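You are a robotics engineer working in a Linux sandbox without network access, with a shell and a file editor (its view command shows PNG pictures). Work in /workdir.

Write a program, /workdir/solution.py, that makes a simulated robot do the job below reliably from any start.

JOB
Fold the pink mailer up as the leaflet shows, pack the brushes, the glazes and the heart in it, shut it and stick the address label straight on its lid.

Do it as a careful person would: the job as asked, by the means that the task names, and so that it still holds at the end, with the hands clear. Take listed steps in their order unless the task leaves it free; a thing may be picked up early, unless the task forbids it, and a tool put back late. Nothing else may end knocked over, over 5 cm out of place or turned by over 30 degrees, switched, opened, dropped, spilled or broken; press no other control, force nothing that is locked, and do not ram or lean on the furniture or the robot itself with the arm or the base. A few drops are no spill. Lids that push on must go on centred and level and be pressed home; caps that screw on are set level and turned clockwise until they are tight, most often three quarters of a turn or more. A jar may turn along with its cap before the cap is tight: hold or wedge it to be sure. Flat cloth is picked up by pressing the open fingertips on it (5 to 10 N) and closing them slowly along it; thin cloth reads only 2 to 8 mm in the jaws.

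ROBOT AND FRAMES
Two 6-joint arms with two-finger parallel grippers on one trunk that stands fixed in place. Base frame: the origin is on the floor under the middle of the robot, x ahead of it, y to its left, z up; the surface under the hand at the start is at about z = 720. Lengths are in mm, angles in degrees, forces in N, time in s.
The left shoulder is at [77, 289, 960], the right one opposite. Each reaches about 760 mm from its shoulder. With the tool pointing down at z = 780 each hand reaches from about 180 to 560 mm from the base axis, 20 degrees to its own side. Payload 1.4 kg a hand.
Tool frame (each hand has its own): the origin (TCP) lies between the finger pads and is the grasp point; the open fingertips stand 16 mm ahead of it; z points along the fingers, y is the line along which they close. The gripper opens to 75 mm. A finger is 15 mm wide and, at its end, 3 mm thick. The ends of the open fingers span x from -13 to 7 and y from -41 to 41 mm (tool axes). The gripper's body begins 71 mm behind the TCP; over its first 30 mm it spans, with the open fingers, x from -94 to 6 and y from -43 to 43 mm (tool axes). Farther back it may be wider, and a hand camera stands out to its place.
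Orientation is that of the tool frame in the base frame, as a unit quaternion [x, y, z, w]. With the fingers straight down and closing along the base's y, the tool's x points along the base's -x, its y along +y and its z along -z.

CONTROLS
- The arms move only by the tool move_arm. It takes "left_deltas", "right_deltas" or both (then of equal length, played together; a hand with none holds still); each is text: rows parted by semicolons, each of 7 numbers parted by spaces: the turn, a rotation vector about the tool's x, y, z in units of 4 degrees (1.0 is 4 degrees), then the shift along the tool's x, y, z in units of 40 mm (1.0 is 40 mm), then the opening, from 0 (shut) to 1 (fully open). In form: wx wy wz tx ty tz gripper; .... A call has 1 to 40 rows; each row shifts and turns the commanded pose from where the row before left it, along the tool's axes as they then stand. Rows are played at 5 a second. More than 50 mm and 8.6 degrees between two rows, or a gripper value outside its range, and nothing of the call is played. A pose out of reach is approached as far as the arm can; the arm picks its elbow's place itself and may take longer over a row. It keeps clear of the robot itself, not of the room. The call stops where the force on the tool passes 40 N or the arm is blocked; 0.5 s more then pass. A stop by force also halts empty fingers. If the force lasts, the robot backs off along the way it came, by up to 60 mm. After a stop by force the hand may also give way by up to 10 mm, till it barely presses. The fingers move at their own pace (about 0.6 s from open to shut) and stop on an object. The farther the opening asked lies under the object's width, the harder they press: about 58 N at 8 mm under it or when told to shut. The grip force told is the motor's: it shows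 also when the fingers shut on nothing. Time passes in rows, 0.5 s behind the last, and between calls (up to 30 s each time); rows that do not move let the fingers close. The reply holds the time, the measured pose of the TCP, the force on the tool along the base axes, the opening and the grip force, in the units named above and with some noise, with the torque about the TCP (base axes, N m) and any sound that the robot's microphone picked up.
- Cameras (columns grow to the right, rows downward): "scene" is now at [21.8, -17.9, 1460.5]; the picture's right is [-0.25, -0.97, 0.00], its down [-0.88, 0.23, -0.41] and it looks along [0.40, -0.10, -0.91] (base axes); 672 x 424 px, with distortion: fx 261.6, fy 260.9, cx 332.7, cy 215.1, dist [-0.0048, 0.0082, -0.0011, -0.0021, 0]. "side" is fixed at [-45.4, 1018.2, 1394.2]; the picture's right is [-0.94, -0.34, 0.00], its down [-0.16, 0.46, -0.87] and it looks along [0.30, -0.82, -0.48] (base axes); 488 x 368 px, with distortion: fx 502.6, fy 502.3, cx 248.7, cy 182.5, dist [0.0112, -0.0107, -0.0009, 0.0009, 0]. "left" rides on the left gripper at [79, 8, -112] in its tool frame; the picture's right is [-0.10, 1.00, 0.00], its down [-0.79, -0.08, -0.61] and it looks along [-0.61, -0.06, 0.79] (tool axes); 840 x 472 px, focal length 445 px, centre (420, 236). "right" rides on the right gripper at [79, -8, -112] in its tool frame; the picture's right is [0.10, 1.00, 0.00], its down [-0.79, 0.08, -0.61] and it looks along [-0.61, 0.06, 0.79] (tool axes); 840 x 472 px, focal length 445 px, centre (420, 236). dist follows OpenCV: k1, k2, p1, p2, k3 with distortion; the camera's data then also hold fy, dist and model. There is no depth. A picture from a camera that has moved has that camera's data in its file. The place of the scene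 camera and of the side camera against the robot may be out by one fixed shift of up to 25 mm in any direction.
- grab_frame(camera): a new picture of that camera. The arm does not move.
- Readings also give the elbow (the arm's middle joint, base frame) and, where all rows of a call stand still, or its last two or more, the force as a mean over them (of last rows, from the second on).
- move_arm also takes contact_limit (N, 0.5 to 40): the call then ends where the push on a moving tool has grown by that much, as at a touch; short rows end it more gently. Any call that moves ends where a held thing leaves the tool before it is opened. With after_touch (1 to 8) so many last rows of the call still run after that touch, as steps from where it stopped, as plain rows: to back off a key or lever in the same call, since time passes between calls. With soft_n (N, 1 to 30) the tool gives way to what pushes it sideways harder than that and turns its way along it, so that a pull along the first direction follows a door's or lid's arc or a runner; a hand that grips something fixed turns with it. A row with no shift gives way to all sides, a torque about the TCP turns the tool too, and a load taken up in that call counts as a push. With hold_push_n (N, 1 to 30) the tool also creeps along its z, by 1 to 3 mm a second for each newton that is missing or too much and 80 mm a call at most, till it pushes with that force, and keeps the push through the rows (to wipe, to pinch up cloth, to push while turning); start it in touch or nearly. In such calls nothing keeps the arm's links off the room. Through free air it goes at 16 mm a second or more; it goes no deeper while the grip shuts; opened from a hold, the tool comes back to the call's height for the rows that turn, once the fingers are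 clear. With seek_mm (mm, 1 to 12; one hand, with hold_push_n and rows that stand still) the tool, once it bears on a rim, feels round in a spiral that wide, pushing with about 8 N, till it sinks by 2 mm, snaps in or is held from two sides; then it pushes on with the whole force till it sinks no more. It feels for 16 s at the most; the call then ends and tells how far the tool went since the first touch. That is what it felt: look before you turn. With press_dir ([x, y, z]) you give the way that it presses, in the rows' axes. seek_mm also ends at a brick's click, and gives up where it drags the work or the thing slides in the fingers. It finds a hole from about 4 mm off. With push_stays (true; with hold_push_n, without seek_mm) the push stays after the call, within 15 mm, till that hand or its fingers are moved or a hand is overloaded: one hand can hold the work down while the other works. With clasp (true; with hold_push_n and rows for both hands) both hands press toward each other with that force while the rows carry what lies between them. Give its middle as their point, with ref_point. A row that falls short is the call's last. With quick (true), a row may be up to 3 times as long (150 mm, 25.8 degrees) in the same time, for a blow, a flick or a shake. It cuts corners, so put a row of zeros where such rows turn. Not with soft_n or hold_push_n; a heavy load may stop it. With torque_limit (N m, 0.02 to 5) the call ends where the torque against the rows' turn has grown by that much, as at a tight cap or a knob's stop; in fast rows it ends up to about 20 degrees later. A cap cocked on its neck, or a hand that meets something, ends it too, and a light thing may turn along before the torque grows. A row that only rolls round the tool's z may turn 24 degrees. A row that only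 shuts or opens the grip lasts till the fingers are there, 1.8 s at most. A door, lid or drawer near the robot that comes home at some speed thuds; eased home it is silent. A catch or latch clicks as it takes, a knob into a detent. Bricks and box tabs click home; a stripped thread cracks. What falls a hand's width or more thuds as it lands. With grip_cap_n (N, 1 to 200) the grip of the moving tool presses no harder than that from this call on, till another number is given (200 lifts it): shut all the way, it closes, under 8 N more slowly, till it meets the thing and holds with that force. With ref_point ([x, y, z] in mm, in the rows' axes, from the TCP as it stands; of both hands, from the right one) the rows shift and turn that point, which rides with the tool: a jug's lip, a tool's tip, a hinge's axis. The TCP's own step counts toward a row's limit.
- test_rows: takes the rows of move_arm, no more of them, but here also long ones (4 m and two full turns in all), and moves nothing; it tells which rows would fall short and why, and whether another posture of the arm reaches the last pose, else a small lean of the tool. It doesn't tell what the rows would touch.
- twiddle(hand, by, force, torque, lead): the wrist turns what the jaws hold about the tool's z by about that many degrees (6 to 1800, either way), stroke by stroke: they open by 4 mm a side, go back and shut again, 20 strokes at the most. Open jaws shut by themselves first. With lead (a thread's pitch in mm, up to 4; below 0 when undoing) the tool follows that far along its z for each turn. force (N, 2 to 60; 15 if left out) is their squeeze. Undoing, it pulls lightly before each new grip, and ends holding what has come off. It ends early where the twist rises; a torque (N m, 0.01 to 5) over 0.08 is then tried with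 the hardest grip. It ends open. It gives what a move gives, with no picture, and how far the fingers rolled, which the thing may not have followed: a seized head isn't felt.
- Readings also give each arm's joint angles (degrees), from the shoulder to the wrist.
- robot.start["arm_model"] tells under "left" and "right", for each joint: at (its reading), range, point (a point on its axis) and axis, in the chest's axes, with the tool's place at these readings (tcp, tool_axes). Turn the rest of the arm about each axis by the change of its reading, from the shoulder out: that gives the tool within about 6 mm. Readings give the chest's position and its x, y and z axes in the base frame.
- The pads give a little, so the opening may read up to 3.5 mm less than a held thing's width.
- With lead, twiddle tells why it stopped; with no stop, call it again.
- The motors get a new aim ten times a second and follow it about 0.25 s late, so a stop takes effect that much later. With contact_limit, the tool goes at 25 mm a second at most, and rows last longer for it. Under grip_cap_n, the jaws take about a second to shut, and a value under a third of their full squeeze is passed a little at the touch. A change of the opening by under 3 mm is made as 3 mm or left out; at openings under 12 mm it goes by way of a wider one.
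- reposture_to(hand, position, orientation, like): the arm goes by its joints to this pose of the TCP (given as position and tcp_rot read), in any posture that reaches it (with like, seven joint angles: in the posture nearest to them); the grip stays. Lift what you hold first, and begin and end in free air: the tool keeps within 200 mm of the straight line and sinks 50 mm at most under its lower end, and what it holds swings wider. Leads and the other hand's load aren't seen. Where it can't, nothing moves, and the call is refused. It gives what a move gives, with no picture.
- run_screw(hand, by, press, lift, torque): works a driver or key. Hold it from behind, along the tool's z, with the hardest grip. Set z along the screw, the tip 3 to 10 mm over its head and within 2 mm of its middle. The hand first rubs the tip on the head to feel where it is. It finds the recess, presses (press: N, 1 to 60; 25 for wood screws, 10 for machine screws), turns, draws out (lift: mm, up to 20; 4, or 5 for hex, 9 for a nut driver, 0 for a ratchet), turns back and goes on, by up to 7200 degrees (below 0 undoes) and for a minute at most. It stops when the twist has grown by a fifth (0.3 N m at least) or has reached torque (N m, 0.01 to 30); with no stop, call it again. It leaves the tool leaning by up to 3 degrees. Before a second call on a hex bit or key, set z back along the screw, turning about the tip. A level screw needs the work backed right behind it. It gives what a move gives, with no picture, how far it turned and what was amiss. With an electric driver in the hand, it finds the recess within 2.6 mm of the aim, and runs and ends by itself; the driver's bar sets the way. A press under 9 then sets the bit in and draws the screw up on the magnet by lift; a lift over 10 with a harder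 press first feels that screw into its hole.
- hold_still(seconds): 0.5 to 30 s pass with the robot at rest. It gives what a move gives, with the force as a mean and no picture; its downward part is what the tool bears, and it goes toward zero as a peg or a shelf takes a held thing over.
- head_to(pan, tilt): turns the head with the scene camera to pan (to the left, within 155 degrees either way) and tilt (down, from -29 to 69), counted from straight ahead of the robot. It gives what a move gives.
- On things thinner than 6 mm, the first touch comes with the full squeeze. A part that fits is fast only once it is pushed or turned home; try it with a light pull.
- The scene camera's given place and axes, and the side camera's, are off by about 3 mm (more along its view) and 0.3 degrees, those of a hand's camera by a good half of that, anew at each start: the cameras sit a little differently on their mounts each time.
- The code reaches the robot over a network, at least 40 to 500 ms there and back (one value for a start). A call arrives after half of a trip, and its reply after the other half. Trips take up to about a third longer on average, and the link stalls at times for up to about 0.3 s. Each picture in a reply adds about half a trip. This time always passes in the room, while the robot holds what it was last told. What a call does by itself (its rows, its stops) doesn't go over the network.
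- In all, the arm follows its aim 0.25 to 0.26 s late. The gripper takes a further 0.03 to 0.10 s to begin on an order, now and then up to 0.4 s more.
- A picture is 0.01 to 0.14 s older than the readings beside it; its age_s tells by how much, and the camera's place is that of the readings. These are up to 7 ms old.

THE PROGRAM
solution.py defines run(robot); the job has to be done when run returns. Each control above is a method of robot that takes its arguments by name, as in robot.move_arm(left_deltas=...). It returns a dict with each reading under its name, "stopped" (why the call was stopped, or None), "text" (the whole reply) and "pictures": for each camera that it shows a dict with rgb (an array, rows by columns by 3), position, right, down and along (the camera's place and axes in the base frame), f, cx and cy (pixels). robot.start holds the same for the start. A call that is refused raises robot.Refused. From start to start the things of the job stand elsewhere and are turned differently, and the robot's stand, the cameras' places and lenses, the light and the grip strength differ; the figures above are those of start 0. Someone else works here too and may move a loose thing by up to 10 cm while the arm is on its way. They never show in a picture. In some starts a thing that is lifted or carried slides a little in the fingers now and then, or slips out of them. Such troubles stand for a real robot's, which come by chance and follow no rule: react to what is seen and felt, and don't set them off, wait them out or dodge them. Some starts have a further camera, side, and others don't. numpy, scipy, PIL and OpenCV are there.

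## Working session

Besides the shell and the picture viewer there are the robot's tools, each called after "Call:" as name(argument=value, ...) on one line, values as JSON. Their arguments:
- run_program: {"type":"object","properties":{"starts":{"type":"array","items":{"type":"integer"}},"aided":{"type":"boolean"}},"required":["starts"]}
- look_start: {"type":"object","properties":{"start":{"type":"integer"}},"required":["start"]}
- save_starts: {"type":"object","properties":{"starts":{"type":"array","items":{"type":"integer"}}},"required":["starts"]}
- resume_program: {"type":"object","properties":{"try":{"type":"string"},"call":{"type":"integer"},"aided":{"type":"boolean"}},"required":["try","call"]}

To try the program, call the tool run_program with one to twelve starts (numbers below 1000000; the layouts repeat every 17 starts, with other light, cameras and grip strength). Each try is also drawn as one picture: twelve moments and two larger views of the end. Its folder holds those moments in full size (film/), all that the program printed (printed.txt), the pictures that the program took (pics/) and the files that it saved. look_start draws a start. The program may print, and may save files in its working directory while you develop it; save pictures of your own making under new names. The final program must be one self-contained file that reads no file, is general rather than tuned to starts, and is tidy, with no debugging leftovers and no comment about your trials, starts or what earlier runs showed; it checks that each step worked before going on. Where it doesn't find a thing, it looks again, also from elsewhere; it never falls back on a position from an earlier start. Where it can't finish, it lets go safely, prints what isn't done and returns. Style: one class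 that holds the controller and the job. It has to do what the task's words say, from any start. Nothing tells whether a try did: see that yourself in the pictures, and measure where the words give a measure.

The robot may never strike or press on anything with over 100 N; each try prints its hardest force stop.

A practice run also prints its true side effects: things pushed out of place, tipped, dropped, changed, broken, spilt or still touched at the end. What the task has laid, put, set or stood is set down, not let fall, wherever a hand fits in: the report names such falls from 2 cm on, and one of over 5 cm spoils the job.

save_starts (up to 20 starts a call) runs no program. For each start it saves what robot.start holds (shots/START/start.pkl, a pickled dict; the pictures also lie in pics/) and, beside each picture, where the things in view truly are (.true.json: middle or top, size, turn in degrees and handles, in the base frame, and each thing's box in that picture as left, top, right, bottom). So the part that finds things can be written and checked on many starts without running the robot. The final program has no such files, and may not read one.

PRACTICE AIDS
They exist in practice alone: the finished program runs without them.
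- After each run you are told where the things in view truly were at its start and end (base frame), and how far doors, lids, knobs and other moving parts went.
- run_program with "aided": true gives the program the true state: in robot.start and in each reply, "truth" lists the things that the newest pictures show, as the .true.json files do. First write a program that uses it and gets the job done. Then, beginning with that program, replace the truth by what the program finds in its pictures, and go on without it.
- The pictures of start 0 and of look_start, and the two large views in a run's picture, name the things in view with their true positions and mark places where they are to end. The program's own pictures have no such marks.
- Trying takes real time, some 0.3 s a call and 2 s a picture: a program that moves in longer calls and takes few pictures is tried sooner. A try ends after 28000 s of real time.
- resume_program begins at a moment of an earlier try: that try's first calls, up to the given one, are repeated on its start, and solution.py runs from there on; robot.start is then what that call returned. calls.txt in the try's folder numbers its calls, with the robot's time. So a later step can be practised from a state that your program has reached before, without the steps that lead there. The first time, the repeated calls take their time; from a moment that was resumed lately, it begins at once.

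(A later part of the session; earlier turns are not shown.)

```bash
cd /workdir && cat runs/056_start25/printed.txt | cut -c1-300; grep -n "MARK lifting" runs/054_start25/log.txt; awk '/MARK lifting/{f=1} f' runs/054_start25/log.txt | head -70 | cut -c1-220
```

```text
185:MARK lifting_the_inner_walls call 276 time 683 cpu 102
MARK lifting_the_inner_walls call 276 time 683 cpu 102
  rehearsed back left [360.4   0.1 -77.1] 0.55 False
  rehearsed back right [360.4   0.1 -77.1] -9.00 False
  rehearsed back right [377.6 -14.8 -92.2] 0.73 True
  track right 118 0.96 moved [-0.3  3.  -0.1]
#282 t713 pinched r miss[ 0.1 -1.3 -1.7] F[0 1 3] o2 | rbe99
#287 t718 dragged r miss[-0.4 -1.7 -1.7] F[ 0 -1  0] o2 | box[375, -13, 722] y-93 t0 F77
  track scene 476 1.00 moved [-1.8 -0.6 -0.2]
#291 t726 watched | box[375, -13, 722] y-93 t0 F77 lfe92 lbe99 rfe92 rbe99 li16 ri12 | off [0.4 0.6 0.6]  
  track right 136 0.96 moved [-0.4  1.6  0.3]
#296 t739 holds l miss[-4.4 -3.1 -0.8] F[ 0  0 11] o60 | 
#300 t744 pinched r miss[0.  1.4 0.2] F[ 1 -2  1] o2 | rbe92
#301 t748 raised r miss[2.  3.9 1.1] F[0 1 3] o2 | box[375, -13, 721] y-93 t0
  track right 86 0.92 moved [ 0.5 -0.5 -0.1]
#310 t765 pinched r miss[-0.6  0.9  0.9] F[0 0 2] o2 | box[374, -13, 721] y-93 t0 B24 rbe91
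#311 t769 raised r miss[1.4 3.5 2.2] F[ 0 -1  7] o2 | rbe92
#312 t770 down r miss[2.4 1.4 0.5] F[ 0 -1 14] o2 | box[374, -13, 722] y-93 t0
  gauge back expected 89 likely [92. 96.] range 2969
  track scene 298 0.99 moved [-0.6 -0.7 -0.6]
#316 t778 watched | box[374, -13, 722] y-93 t0 F77 B91 lfe92 lbe99 rfe92 rbe92 li16 ri12 | off [0.9 0.9 0.3]  
#316 t778 STEP back | box[374, -13, 722] y-93 t0 F77 B91 lfe92 lbe99 rfe92 rbe92 li16 ri12 | off [0.9 0.9 0.3]  
  rehearsed roll left [374.9 -12.1 -92.7] 0.61 False
  rehearsed roll left [ 400.3  -72.4 -108.1] -9.00 False
  rehearsed roll left [413.3   0.9 -72.6] -9.00 False
  rehearsed roll left [387.5   1.3 -80.6] -9.00 False
  rehearsed roll left [ 377.2  -91.7 -106.7] -9.00 False
  rehearsed roll left [ 426.3  -52.4 -111.5] -9.00 False
  track left 103 0.78 moved [ 1.6 -0.8  0.4]
#321 t805 roll 0 l miss[-3.7  1.   0.3] F[-5  1  0] o0 | box[375, -13, 722] y-93 t0 B92 li15
#322 t808 roll 1 l miss[-0.3 -0.6 -1.4] F[-3  2 -1] o0 | box[374, -13, 722] y-92 t0 lo12 lt8 li33
#323 t809 roll 2 l miss[ 0.5 -2.1 -1.1] F[-2  2 -1] o40 | box[374, -13, 722] y-93 t0 lo40 lt11 li37
#324 t811 roll 3 l miss[-24.5  17.7  -2.9] F[-11   0   2] o70 | box[383, -21, 723] y-97 t1 lo46 lt10 li36
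#325 t814 roll 4 l miss[-40.8  29.7  -1.3] F[-14   2   2] o59 | box[389, -40, 721] y-101 t0 lo44 lt12 li40
#326 t815 roll 5 l miss[-5.5  8.1  5.8] F[-1  1  0] o49 | box[390, -42, 721] y-101 t0 rbe91 lo52 li88
#327 t817 roll 6 l miss[-0.8 12.6 12.3] F[-2  0  3] o35 | lfe101 lo59 lt11 li102
#328 t819 roll 7 l miss[-0.5 22.  22. ] F[-4 -1  6] o21 | lfe104 li103
#329 t820 roll 8 l miss[3.9 6.7 6.4] F[-1 -1  2] o0 | lfe94 lo22 lt9 li131
#330 t822 squeezed l miss[4.  6.7 6.4] F[-2 -1  2] o0 | li132
  TROUBLE walls the tabs of the left wall do not click fold_walls:1990 perform:1138 roll:1569
  track scene 447 0.71 moved [  1.9 -16.1 -10.7]
#337 t841 watched | box[378, -32, 721] y-103 t0 F75 B45 lfe94 lbe99 rfe93 rbe91 lo23 li74 ri12 | off [ 0.3  3.  -0. ] F+4 B+46 lt+50 li-8 
#337 t841 STEP roll | box[378, -32, 721] y-103 t0 F75 B45 lfe94 lbe99 rfe93 rbe91 lo23 li74 ri12 | off [ 0.3  3.  -0. ] F+4 B+46 lt+50 li-8 
  rehearsed back left [ 378.3  -29.  -103. ] -9.00 False
  rehearsed back right [ 378.3  -29.  -103. ] 0.59 False
  rehearsed back right [398.8 -19.  -99. ] -9.00 False
  rehearsed back left [388.9  -4.7 -86.9] -9.00 False
  rehearsed back right [379.   -5.8 -90.7] -9.00 False
  rehearsed back right [375.9 -25.9 -99.2] -9.00 False
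  rehearsed back left [361.1 -12.6 -93.6] -9.00 False
  track right 110 0.59 moved [ 1.1 -1.  -0.3]
#342 t872 holds l miss[-3.  -5.7 -4.4] F[-1  1 10] o60 | box[379, -35, 721] y-103 t0 rfe92 lo28
#346 t878 pinched r miss[ 1.3  0.1 -0.6] F[ 1 -1  0] o0 | box[379, -34, 721] y-103 t0 rfe93
  TROUBLE walls the fingers missed the right back ear fold_walls:1988 perform:1138 raise_back:1495 pinch:1410
  track scene 445 0.71 moved [-0.8 -1.9  0.3]
#353 t894 watched | box[379, -34, 721] y-103 t0 F75 B45 lfe94 lbe99 rfe90 rbe91 lo28 li74 ri12 | off [-0.3  2.2  0. ] F+4 B+46 rbe+4 lt+53 
#353 t894 STEP roll | box[379, -34, 721] y-103 t0 F75 B45 lfe94 lbe99 rfe90 rbe91 lo28 li74 ri12 | off [-0.3  2.2  0. ] F+4 B+46 rbe+4 lt+53 
  rehearsed back left [ 378.7  -31.8 -103. ] -9.00 False
  rehearsed back right [ 378.7  -31.8 -103. ] 0.36 False
  rehearsed back right [394.7 -10.3 -94.9] 0.51 True
  rehearsed back right [ 390.4  -58.3 -101.5] -9.00 False
  rehearsed back left [391.9   6.1 -85.9] -9.00 False
  rehearsed back left [363.9 -20.9 -89.9] -9.00 False
  rehearsed back right [363.9 -20.9 -89.9] -9.00 False
  rehearsed back right [ 399.3  -14.6 -104.6] 0.63 True
  track right 97 0.54 moved [ 0.9 -0.2  0.2]
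#359 t931 pinched r miss[-2.1  0.7  0.9] F[1 0 1] o0 | box[389, -27, 722] y-108 t0 B42 rfe89 rbe85
  TROUBLE walls the fingers missed the right back ear fold_walls:1988 perform:1134 drag:1468 pinch:1410
  track scene 454 0.69 moved [ 9.4  9.5 -4.8]
#364 t941 watched | box[389, -27, 721] y-108 t0 F75 B42 lfe93 lbe99 rfe89 rbe85 lo28 li74 ri12 | off [-0.   4.4  0.3] F+4 B+49 rbe+10 lt+49 li+5 
#364 t941 STEP roll | box[389, -27, 721] y-108 t0 F75 B42 lfe93 lbe99 rfe89 rbe85 lo28 li74 ri12 | off [-0.   4.4  0.3] F+4 B+49 rbe+10 lt+49 li+5 
```

View /tmp/m.png

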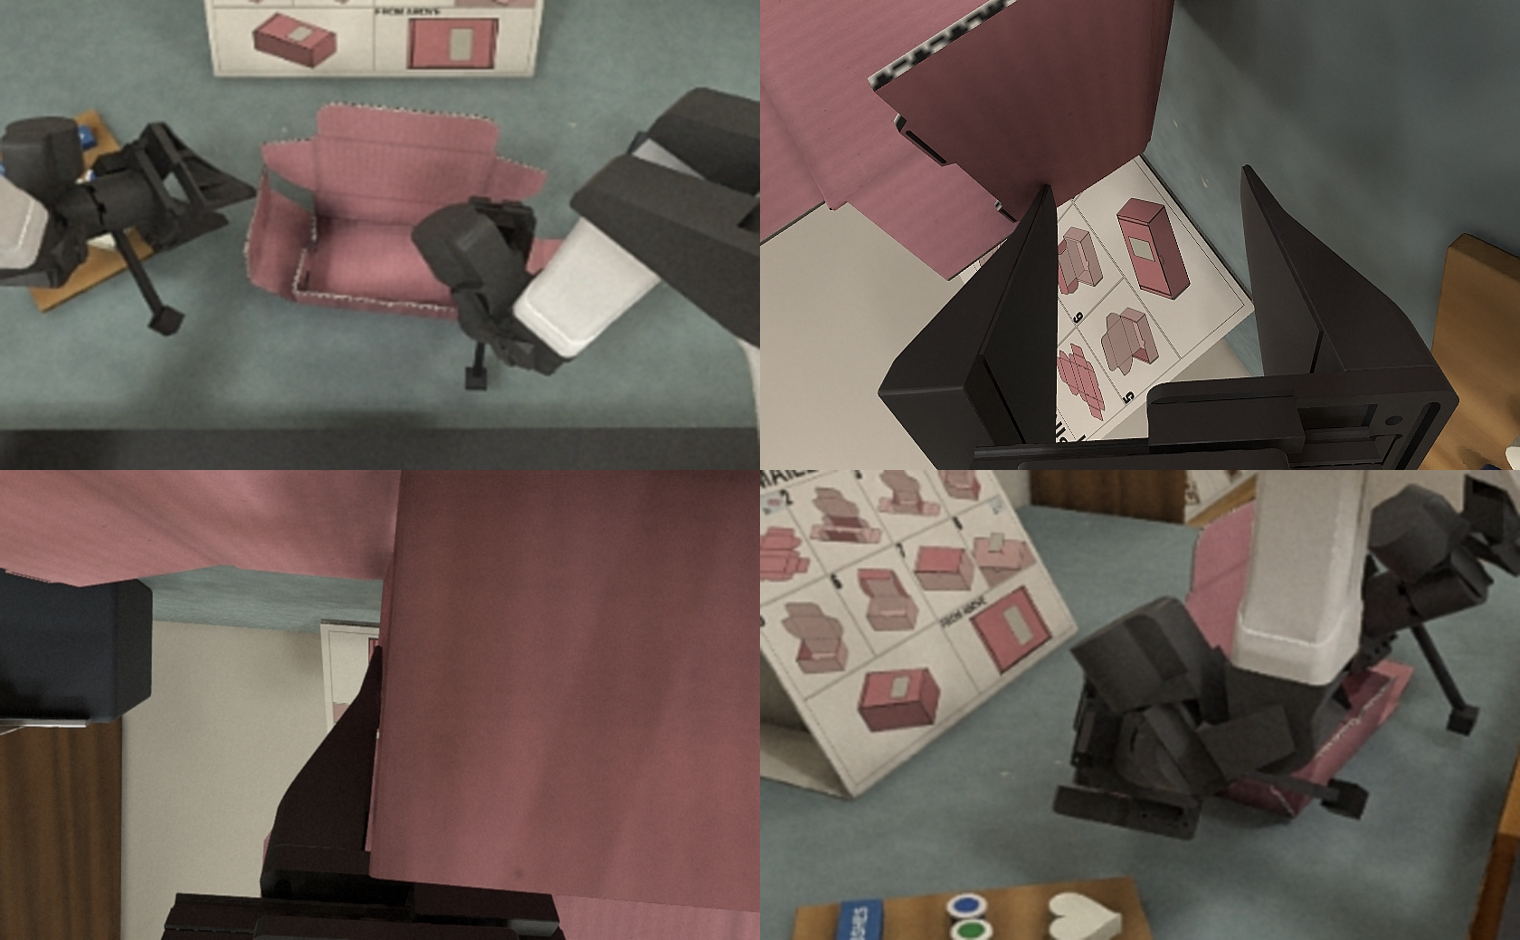

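```bash
cd /workdir && cat dev/c2_see.py
```

```text
    # ------------------------------------------------------------ pictures

    def shot(self, name):
        """A new picture, with its camera's data and the measures of colour that are used."""
        return self.develop(name, self.robot.grab_frame(camera=name)['pictures'][name])

    def develop(self, name, picture):
        R = Rotation.from_matrix(np.array([picture[k] for k in ('right', 'down', 'along')]).T).as_matrix()
        rgb = cv2.GaussianBlur(picture['rgb'].astype(np.float32), (0, 0), 0.8)
        light = rgb.mean(-1)
        cam = SimpleNamespace(
            name=name, told=pose(picture['position'], R), fx=picture['f'], fy=picture.get('fy', picture['f']),
            cx=picture['cx'], cy=picture['cy'], dist=picture.get('dist'), raw=picture['rgb'], rgb=rgb,
            light=light, pink=(rgb[..., 0] + rgb[..., 2] - 2 * rgb[..., 1]) / (light + 8))
        if name in HANDS:
            arm = self.arms[name]
            cam.q, cam.way, cam.load = arm.q, arm.way, self.load(name, arm.q)
        cam.hidden = self.robot_mask(cam)
        return cam

    def camera(self, cam, x=None):
        """The true pose of a picture's camera."""
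        e = (self.x if x is None else x)[ERRORS[cam.name]]
        if cam.name == 'scene':
            return pose(cam.told[:3, 3] + e[:3], turn(e[3:]) @ cam.told[:3, :3])
        return self.offset(cam.name, cam.q, e, cam.way, cam.load) @ cam.told @ nudge(e[11:17])

    def robot_mask(self, cam):
        """Where the robot may hide things in a picture."""
        T, mask = self.camera(cam), np.zeros(cam.light.shape, np.uint8)
        solids = [[(x, y, z) for x in (-100, 158) for y in (-480, 480) for z in (830, 900)]]
        for hand, arm in self.arms.items():
            for side in (-1, 1):
                solids.append(apply(self.tool(hand), [(x, side * (arm.opening / 2 + y), z) for z, back, thick in FINGER
                                                      for x in (back - 2, 9) for y in (-2, thick + 2)]))
            solids.append(apply(self.tool(hand), [(x, y, z) for x in (-95, 9) for y in (-50, 50) for z in (-50, -90)]))
            if hand != cam.name:
                p = self.chain(hand, arm.q)[1]
                solids.append(apply(self.tool(hand), [(x, y, z) for x in (0, 98) for y in (-22, 22) for z in (-104, -140)]))
                for centre in np.concatenate([np.linspace(p[a], p[b], 12) for a, b in ((0, 2), (2, 3), (3, 4))]):
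                    uv, depth = project(cam, T, centre)
                    if depth > 60 and np.abs(uv).max() < 3000:
                        cv2.circle(mask, (int(uv[0]), int(uv[1])), int(cam.fx * 62 / depth), 1, -1)
        for corners in solids:
            uv, depth = project(cam, T, np.array(corners, float))
            if (depth > 15).sum() > 3:
                cv2.fillConvexPoly(mask, cv2.convexHull(np.int32(np.clip(uv[depth > 15], -9999, 9999))), 1)
        return mask.astype(np.float32)

    # ------------------------------------------------------------ following the mailer

    def box(self, x=None):
        x = self.x if x is None else x
        return pose([x[0], x[1], TABLE], rz(x[2]))

    def angles(self, x=None):
        return dict(zip(CREASES, (self.x if x is None else x)[FOLDS]))

    def assume(self, index, value, spread):
        """Replaces one entry of the estimate."""
        self.x[index] = value
        self.P[index, :] = self.P[:, index] = 0
        self.P[index, index] = spread ** 2

    def expect(self, angles, spread):
        for name, angle in angles.items():
            self.assume(FOLDS.start + CREASES.index(name), angle, spread)

    def loosen(self, shift, swing):
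        """Allows for the mailer having slid."""
        self.P[BOX, BOX] += np.diag([shift, shift, swing]) ** 2.0

    def silhouette(self, cam, T, poses):
        """The mailer as a camera at T, in the mailer's frame, would see it."""
        mask = np.zeros(cam.light.shape, np.uint8)
        for name, panel in PANELS.items():
            for z in (0.0, CARD):
                uv, depth = project(cam, T, apply(poses[name], [(*p, z) for p in panel[3]]))
                if depth.min() > 10:
                    cv2.fillPoly(mask, [np.round(uv * 8).astype(np.int32)], 1, shift=3)
        return mask.astype(np.float32)

    def outline(self, cam, T, poses):
        """Points of the mailer's outline in a picture: panel, place in the blank, pixel and normal."""
        mask, found = self.silhouette(cam, T, poses), []
        for k, name in enumerate(PANELS):
            points, normals = RIMS[name]
            eye = apply(inverse(poses[name]), T[:3, 3])
            points = points + [0, 0, CARD / 2 * np.sign(eye[2] - CARD / 2)]
            uv, depth = project(cam, T, apply(poses[name], points))
            along = project(cam, T, apply(poses[name], points + np.cross(normals, [0, 0, 1])))[0] - uv
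            out = project(cam, T, apply(poses[name], points + normals))[0] - uv
            n = np.c_[along[:, 1], -along[:, 0]] / (np.linalg.norm(along, axis=1)[:, None] + 1e-9)
            n *= np.sign((n * out).sum(1))[:, None]
            gap = (2 + 3.5 * cam.fx / np.maximum(depth, 30))[:, None]
            keep = ((depth > 30) & (sample(mask, uv + n * gap, 1) < 0.1) & (sample(mask, uv + n * 2 * gap, 1) < 0.1)
                    & (sample(mask, uv - n * 3, 0) > 0.9) & (sample(cam.hidden, uv, 1) < 0.1))
            found.append((np.full(keep.sum(), k), points[keep], uv[keep], n[keep]))
        return [np.concatenate(part) for part in zip(*found)]

    @staticmethod
    def pink_edges(cam, uv, n, reach):
        """Along each normal the nearest step from pink to something that is neither pink nor the robot."""
        widest = np.ceil(reach.max())
        t = np.arange(-widest - 3, widest + 3.1, 0.5)
        line = uv[:, None] + n[:, None] * t[None, :, None]
        pink, light = sample(cam.pink, line), sample(cam.light, line)
        inner, outer, t = pink[:, :-12], pink[:, 12:], t[6:-6]
        step = (pink * light)[:, 4:-8] - (pink * light)[:, 8:-4]
        good = ((inner > 0.15) & (inner - outer > 0.2) & (outer < 0.12) & (light[:, 12:] > 0.55 * light[:, :-12])
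                & (np.abs(t) <= reach[:, None]))
        score = np.where(good, step * (1 - 0.4 * np.abs(t) / reach[:, None]), 0)
        best = np.nan_to_num(score).argmax(1)
        return score[np.arange(len(best)), best] > 4, uv + n * t[best][:, None]

    def track(self, cam, rounds=9):
        """Fits the estimate to the mailer's outline in a picture. Returns False, and leaves it, if that fails."""
        start, prior = np.r_[self.x, np.zeros(6)], np.diag(np.r_[np.zeros(STATES), SHOT_SPREAD] ** 2)
        prior[:STATES, :STATES] = self.P
        x, known = start.copy(), np.linalg.inv(prior)
        for turn_no in range(rounds):
            uv, n, J = self.outline_slopes(cam, x)
            if len(uv) < 12:
                return True
            doubt = np.sqrt(np.einsum('ij,jk,ik->i', J, prior, J))
            reach = np.clip(2.5 * doubt * 0.62 ** turn_no, 3, 70)
            found, seen = self.pink_edges(cam, uv, n, reach)
            miss = ((seen - uv) * n).sum(1)
            weight = found / (1 + (miss / (0.35 * reach)) ** 2) / np.maximum(1.5, 0.3 * reach) ** 2
            P = np.linalg.inv(known + J.T @ (J * weight[:, None]))
            x += P @ (known @ (start - x) + J.T @ (weight * miss))
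        agree = (found & (np.abs(miss) < 2)).mean()
        self.tracked(cam, len(uv), agree, x[:STATES])
        if agree < 0.3:
            return len(uv) < 40
        self.x, self.P = x[:STATES], P[:STATES, :STATES]
        for hand, arm in self.arms.items():
            arm.goal = self.offset(hand, arm.aim) @ self.chain(hand, arm.aim)[0]
        return True

    def outline_slopes(self, cam, x):
        """The outline at an estimate, and how far it moves along its normals with each entry."""
        def view(x):
            return inverse(self.box(x)) @ self.camera(cam, x) @ nudge(x[STATES:])

        T, poses = view(x), panel_poses(self.angles(x))
        panel, points, uv, n = self.outline(cam, T, poses)
        frames = np.array(list(poses.values()))[panel]
        places = np.einsum('nij,nj->ni', frames[:, :3, :3], points) + frames[:, :3, 3]
        J = np.zeros((len(uv), len(x)))
        for i in np.r_[BOX, ERRORS[cam.name], STATES:len(x)]:
            other = x.copy()
            other[i] += 0.01
            J[:, i] = ((project(cam, view(other), places)[0] - uv) * n).sum(1) / 0.01
        for k, name in enumerate(PANELS):
            while PANELS[name][0] and (panel == k).any():
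                parent, point, axis, _ = PANELS[name]
                axis, arm = poses[parent][:3, :3] @ [*axis, 0], places[panel == k] - apply(poses[parent], [*point, 1])
                moved = project(cam, T, places[panel == k] + np.radians(0.1) * np.cross(axis, arm))[0]
                J[panel == k, FOLDS.start + CREASES.index(name)] = ((moved - uv[panel == k]) * n[panel == k]).sum(1) * 10
                name = parent
        return uv, n, J

    def top_view(self, cam, image, frame, half, scale, height=0.0):
        """A picture redrawn as seen from above, on a plane of a frame; `scale` is mm a pixel."""
        X, Y = np.meshgrid(np.arange(-half[0], half[0] + 0.1, scale), np.arange(-half[1], half[1] + 0.1, scale))
        uv, depth = project(cam, self.camera(cam), apply(frame, np.stack([X, Y, np.full_like(X, height)], -1)))
        uv[depth < 20] = -99
        uv = np.clip(uv, -99, 9999).astype(np.float32)
        return cv2.remap(image, uv[..., 0], uv[..., 1], cv2.INTER_LINEAR)

    @staticmethod
    def votes(cam):
        """1 where a picture shows pink, -1 where it clearly shows something else, 0 where that is open."""
        return np.float32(np.where(cam.pink > 0.17, 1.0, np.where(cam.light > 60, -1.0, 0.0)) * (1 - cam.hidden))

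    def search_mailer(self, cam, swing):
        """Seeks the mailer, folded as it is, over the whole table and within a swing of its turn."""
        frame, half, scale = pose([400, 0, TABLE]), (620, 780), 5.0
        view, poses = self.top_view(cam, self.votes(cam), frame, half, scale), panel_poses(self.angles())
        eye, best = self.camera(cam)[:3, 3] - self.box()[:3, 3], (-1.0, None)
        for yaw in self.x[2] + np.arange(-swing, swing + 1, 3):
            shape = np.zeros((141, 141), np.uint8)
            for name, panel in PANELS.items():
                p = apply(pose(R=rz(yaw)) @ poses[name], [(*corner, 0) for corner in panel[3]])
                corners = (p + (p - eye) * p[:, 2:] / (eye[2] - p[:, 2:]))[:, :2] / scale + 70
                cv2.fillPoly(shape, [np.round(corners * 8).astype(np.int32)], 1, shift=3)
            shape = np.float32(2.0 * shape - cv2.dilate(shape, np.ones((9, 9))))
            _, score, _, (u, v) = cv2.minMaxLoc(cv2.matchTemplate(view, shape / np.abs(shape).sum(), cv2.TM_CCORR))
            best = max(best, (score, [400 - half[0] + (u + 70) * scale, -half[1] + (v + 70) * scale, wrap(yaw)]))
        self.note('searched', best[0], best[1])
        for i, spread in enumerate((12, 12, 3)):
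            self.assume(i, best[1][i], spread)
        return best[0] > 0.3

    def gauge(self, cam, name, lowest, highest):
        """The angle of a crease that fits the pink in a picture, or None if the expected one does."""
        T, votes, folds = inverse(self.box()) @ self.camera(cam), self.votes(cam), self.angles()
        angles = np.arange(lowest, highest + 1, 4.0)
        fit = np.array([(votes * self.silhouette(cam, T, panel_poses({**folds, name: a}))).sum() for a in angles])
        likely = angles[fit >= fit.max() - 15 - 0.2 * np.ptp(fit)]
        self.note('gauge', name, 'expected %.0f' % folds[name], 'likely', likely[[0, -1]], 'range %.0f' % np.ptp(fit))
        return angles[fit.argmax()] if np.abs(likely - folds[name]).min() > 4 else None

    # ------------------------------------------------------------ finding the other things

    @staticmethod
    def paint(look, yaw, scale, slant, ground):
        """A thing as it is redrawn from above, and the area to compare. `slant` is where its sides show."""
        size = int(np.linalg.norm(look[0], axis=1).max() / scale) + 1
        image, area = np.full((2 * size + 1, 2 * size + 1, 3), ground, np.uint8), np.zeros((2 * size + 1,) * 2, np.uint8)

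        def fill(canvas, outline, colour, shift=0.0):
            corners = (outline @ rz(yaw)[:2, :2].T + shift) / scale + size
            cv2.fillPoly(canvas, [np.round(corners * 16).astype(np.int32)], colour, cv2.LINE_8, 4)

        fill(area, look[0], 1)
        for outline, colour, height in look[1:]:
            for depth in np.arange(0, height, scale):
                fill(image, outline, np.multiply(colour, 0.6 if sum(colour) > 200 else 0.8).tolist(), slant * depth)
        for outline, colour, _ in look[1:]:
            fill(image, outline, colour)
        return cv2.GaussianBlur(image.astype(np.float32), (0, 0), 0.8), area.astype(np.float32)

    def match(self, cam, name, frame, reach, yaws, scale, ground):
        """The best likeness of a thing whose top lies in the plane of a frame, and its pose there."""
        eye = apply(inverse(frame), self.camera(cam)[:3, 3])
        half = (np.linalg.norm(LOOKS[name][0], axis=1).max() // scale + 1 + np.ceil(np.divide(reach, scale))) * scale
        seen = np.float32(self.top_view(cam, 1 - cam.hidden, frame, half, scale) > 0.99)
        view = (self.top_view(cam, cam.rgb, frame, half, scale) - 128) * seen[..., None]
        channels, squares, best = cv2.split(view), (view ** 2).sum(-1), (-1.0, frame)

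        def sums(image, template):
            return cv2.matchTemplate(image, template, cv2.TM_CCORR).astype(float)

        for yaw in yaws:
            image, area = self.paint(LOOKS[name], yaw, scale, eye[:2] / eye[2], ground)
            image = (image - image[area > 0].mean(0)) * area[..., None]
            count = np.maximum(sums(seen, area), 1)
            view_sum = np.array([sums(channel, area) for channel in channels])
            image_sum = np.array([sums(seen, channel) for channel in cv2.split(image)])
            both = sums(view, image) - (view_sum * image_sum).sum(0) / count
            view_spread = sums(squares, area) - (view_sum ** 2).sum(0) / count
            image_spread = sums(seen, (image ** 2).sum(-1)) - (image_sum ** 2).sum(0) / count
            whole = (image ** 2).sum()
            score = both / np.sqrt(np.maximum(view_spread, 0.15 * whole) * np.maximum(image_spread, 0.7 * whole))
            v, u = np.unravel_index(score.argmax(), score.shape)
            if score[v, u] > best[0]:
                shift = (np.array([u, v]) - (np.array(score.shape[::-1]) - 1) / 2) * scale
                best = (score[v, u], frame @ pose([*shift, 0], rz(yaw)))
        return best

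    def locate(self, cam, name, frame, reach, swing, ground):
        """Seeks a thing within a reach and a swing of a frame, coarsely and then finely."""
        fine = np.linalg.norm(self.camera(cam)[:3, 3] - frame[:3, 3]) / cam.fx * 0.7
        coarse = max(np.ptp(LOOKS[name][0], axis=0).min() / 24, 1.4 * fine)
        frame = self.match(cam, name, frame, np.multiply(reach, (1, 1)), np.arange(-swing, swing + 1, 6), coarse, ground)[1]
        frame = self.match(cam, name, frame, (2 * coarse,) * 2, np.arange(-6, 6.1, 2), (coarse * fine) ** 0.5, ground)[1]
        return self.match(cam, name, frame, (coarse,) * 2, np.arange(-1.5, 1.6, 0.5), fine, ground)

    def keep(self, name, T):
        """Notes where the top of a thing is, and the room that it takes up."""
        self.places[name] = T
        if name in GOODS:
            self.things[name] = block(T, GOODS[name].length, GOODS[name].width, -GOODS[name].height, 0)
        elif name == 'leaflet':
            self.things[name] = prism(T @ pose(R=rx(-25)), oblong(440, 300, 150), -200, 310)
        else:
            self.things[name] = prism(T, *{'board': (oblong(174, 244), -BOARD, 0), 'label': (oblong(56, 82), -4, 3),
                                           'feeder': (oblong(124, 122, 45), -FEEDER, 0)}[name])

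    def find_things(self, cam):
        """Finds the furnishings, the board, the goods and the feeder in a picture of the whole table."""
        view = self.top_view(cam, cam.rgb * (1 - cam.hidden[..., None]), pose([550, 0, TABLE]), (350, 900), 5.0)
        x, y, light = np.arange(200, 901, 5), np.arange(-900, 901, 5), view.mean(-1)
        green = (view[..., 1] - view[..., 0]) / (light + 8)
        table, wood = (green > 0) & (light > 60), (green < -0.1) & (view[..., 2] < 0.9 * view[..., 1])
        middle, far = np.abs(y) < 450, x > 450
        off = (table[middle].sum(0) < 0.15 * wood[middle].sum(0)) & (x < 450)
        self.edge = x[off].max(initial=0) + 5
        bare = table[:, far].sum(1) < 0.1 * (light[:, far] > 0).sum(1)
        for hand, s in SIDE.items():
            side = np.abs(y[bare & (-s * y > 400)]).min(initial=900) + 30
            self.things[hand + ' furniture'] = block(pose([800, -s * (side + 300), 0]), 800, 600, 0, 900 if s < 0 else 2000)
        for name, centre, top, reach, swing, ground in (
                ('leaflet', (720, 0), 0, (300, 250), 42, GREEN), ('feeder', (420, -420), FEEDER, 280, 66, GREEN),
                ('glazes', (450, 330), BOARD + GOODS['glazes'].height, 330, 180, WOOD)):
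            score, T = self.locate(cam, name, pose([*centre, TABLE + top], rz(-90)), reach, swing, ground)
            self.note('found', name, '%.2f' % score, T[:3, 3])
            if score < 0.5:
                return False
            self.keep(name, T)
        self.keep('label', self.places['feeder'])
        board = pose([0, 0, -GOODS['glazes'].height]) @ self.places['glazes']
        self.keep('board', self.locate(cam, 'board', board, 60, 18, GREEN)[1])
        for name, y in (('brushes', 75), ('heart', -75)):
            self.keep(name, board @ pose([0, y, GOODS[name].height], rz(-90 * (name == 'heart'))))
            self.seek(cam, name, 60, 180)
        return True

    def ground(self, point):
        """The height over the table, and the colour, of what lies under a point."""
        if (np.abs(apply(inverse(self.box()), point)[:2]) < (98, 62)).all():
            return CARD, PINK
        return (BOARD, WOOD) if distance(self.things['board'], np.array([*point[:2], TABLE + 1])) < 0 else (0, GREEN)

    def seek(self, cam, name, reach, swing):
        """Looks in a picture for one of the goods, within a reach of where it was. Returns whether it is there."""
        last, found = self.places[name], [(0.0, None)]
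        for height, colour in {self.ground(last[:3, 3])} if reach < 100 else {(CARD, PINK), (BOARD, WOOD), (0, GREEN)}:
            frame = pose([0, 0, TABLE + height + GOODS[name].height - last[2, 3]]) @ last
            score, T = self.locate(cam, name, frame, reach, swing, colour)
            found.append((score - 0.15 * (self.ground(T[:3, 3])[0] != height), T))
        score, T = max(found, key=lambda entry: entry[0])
        self.note('seek', cam.name, name, '%.2f' % score, T is not None and difference(T, last)[[0, 1, 5]])
        if score > 0.62:
            self.keep(name, T)
        return score > 0.62
```

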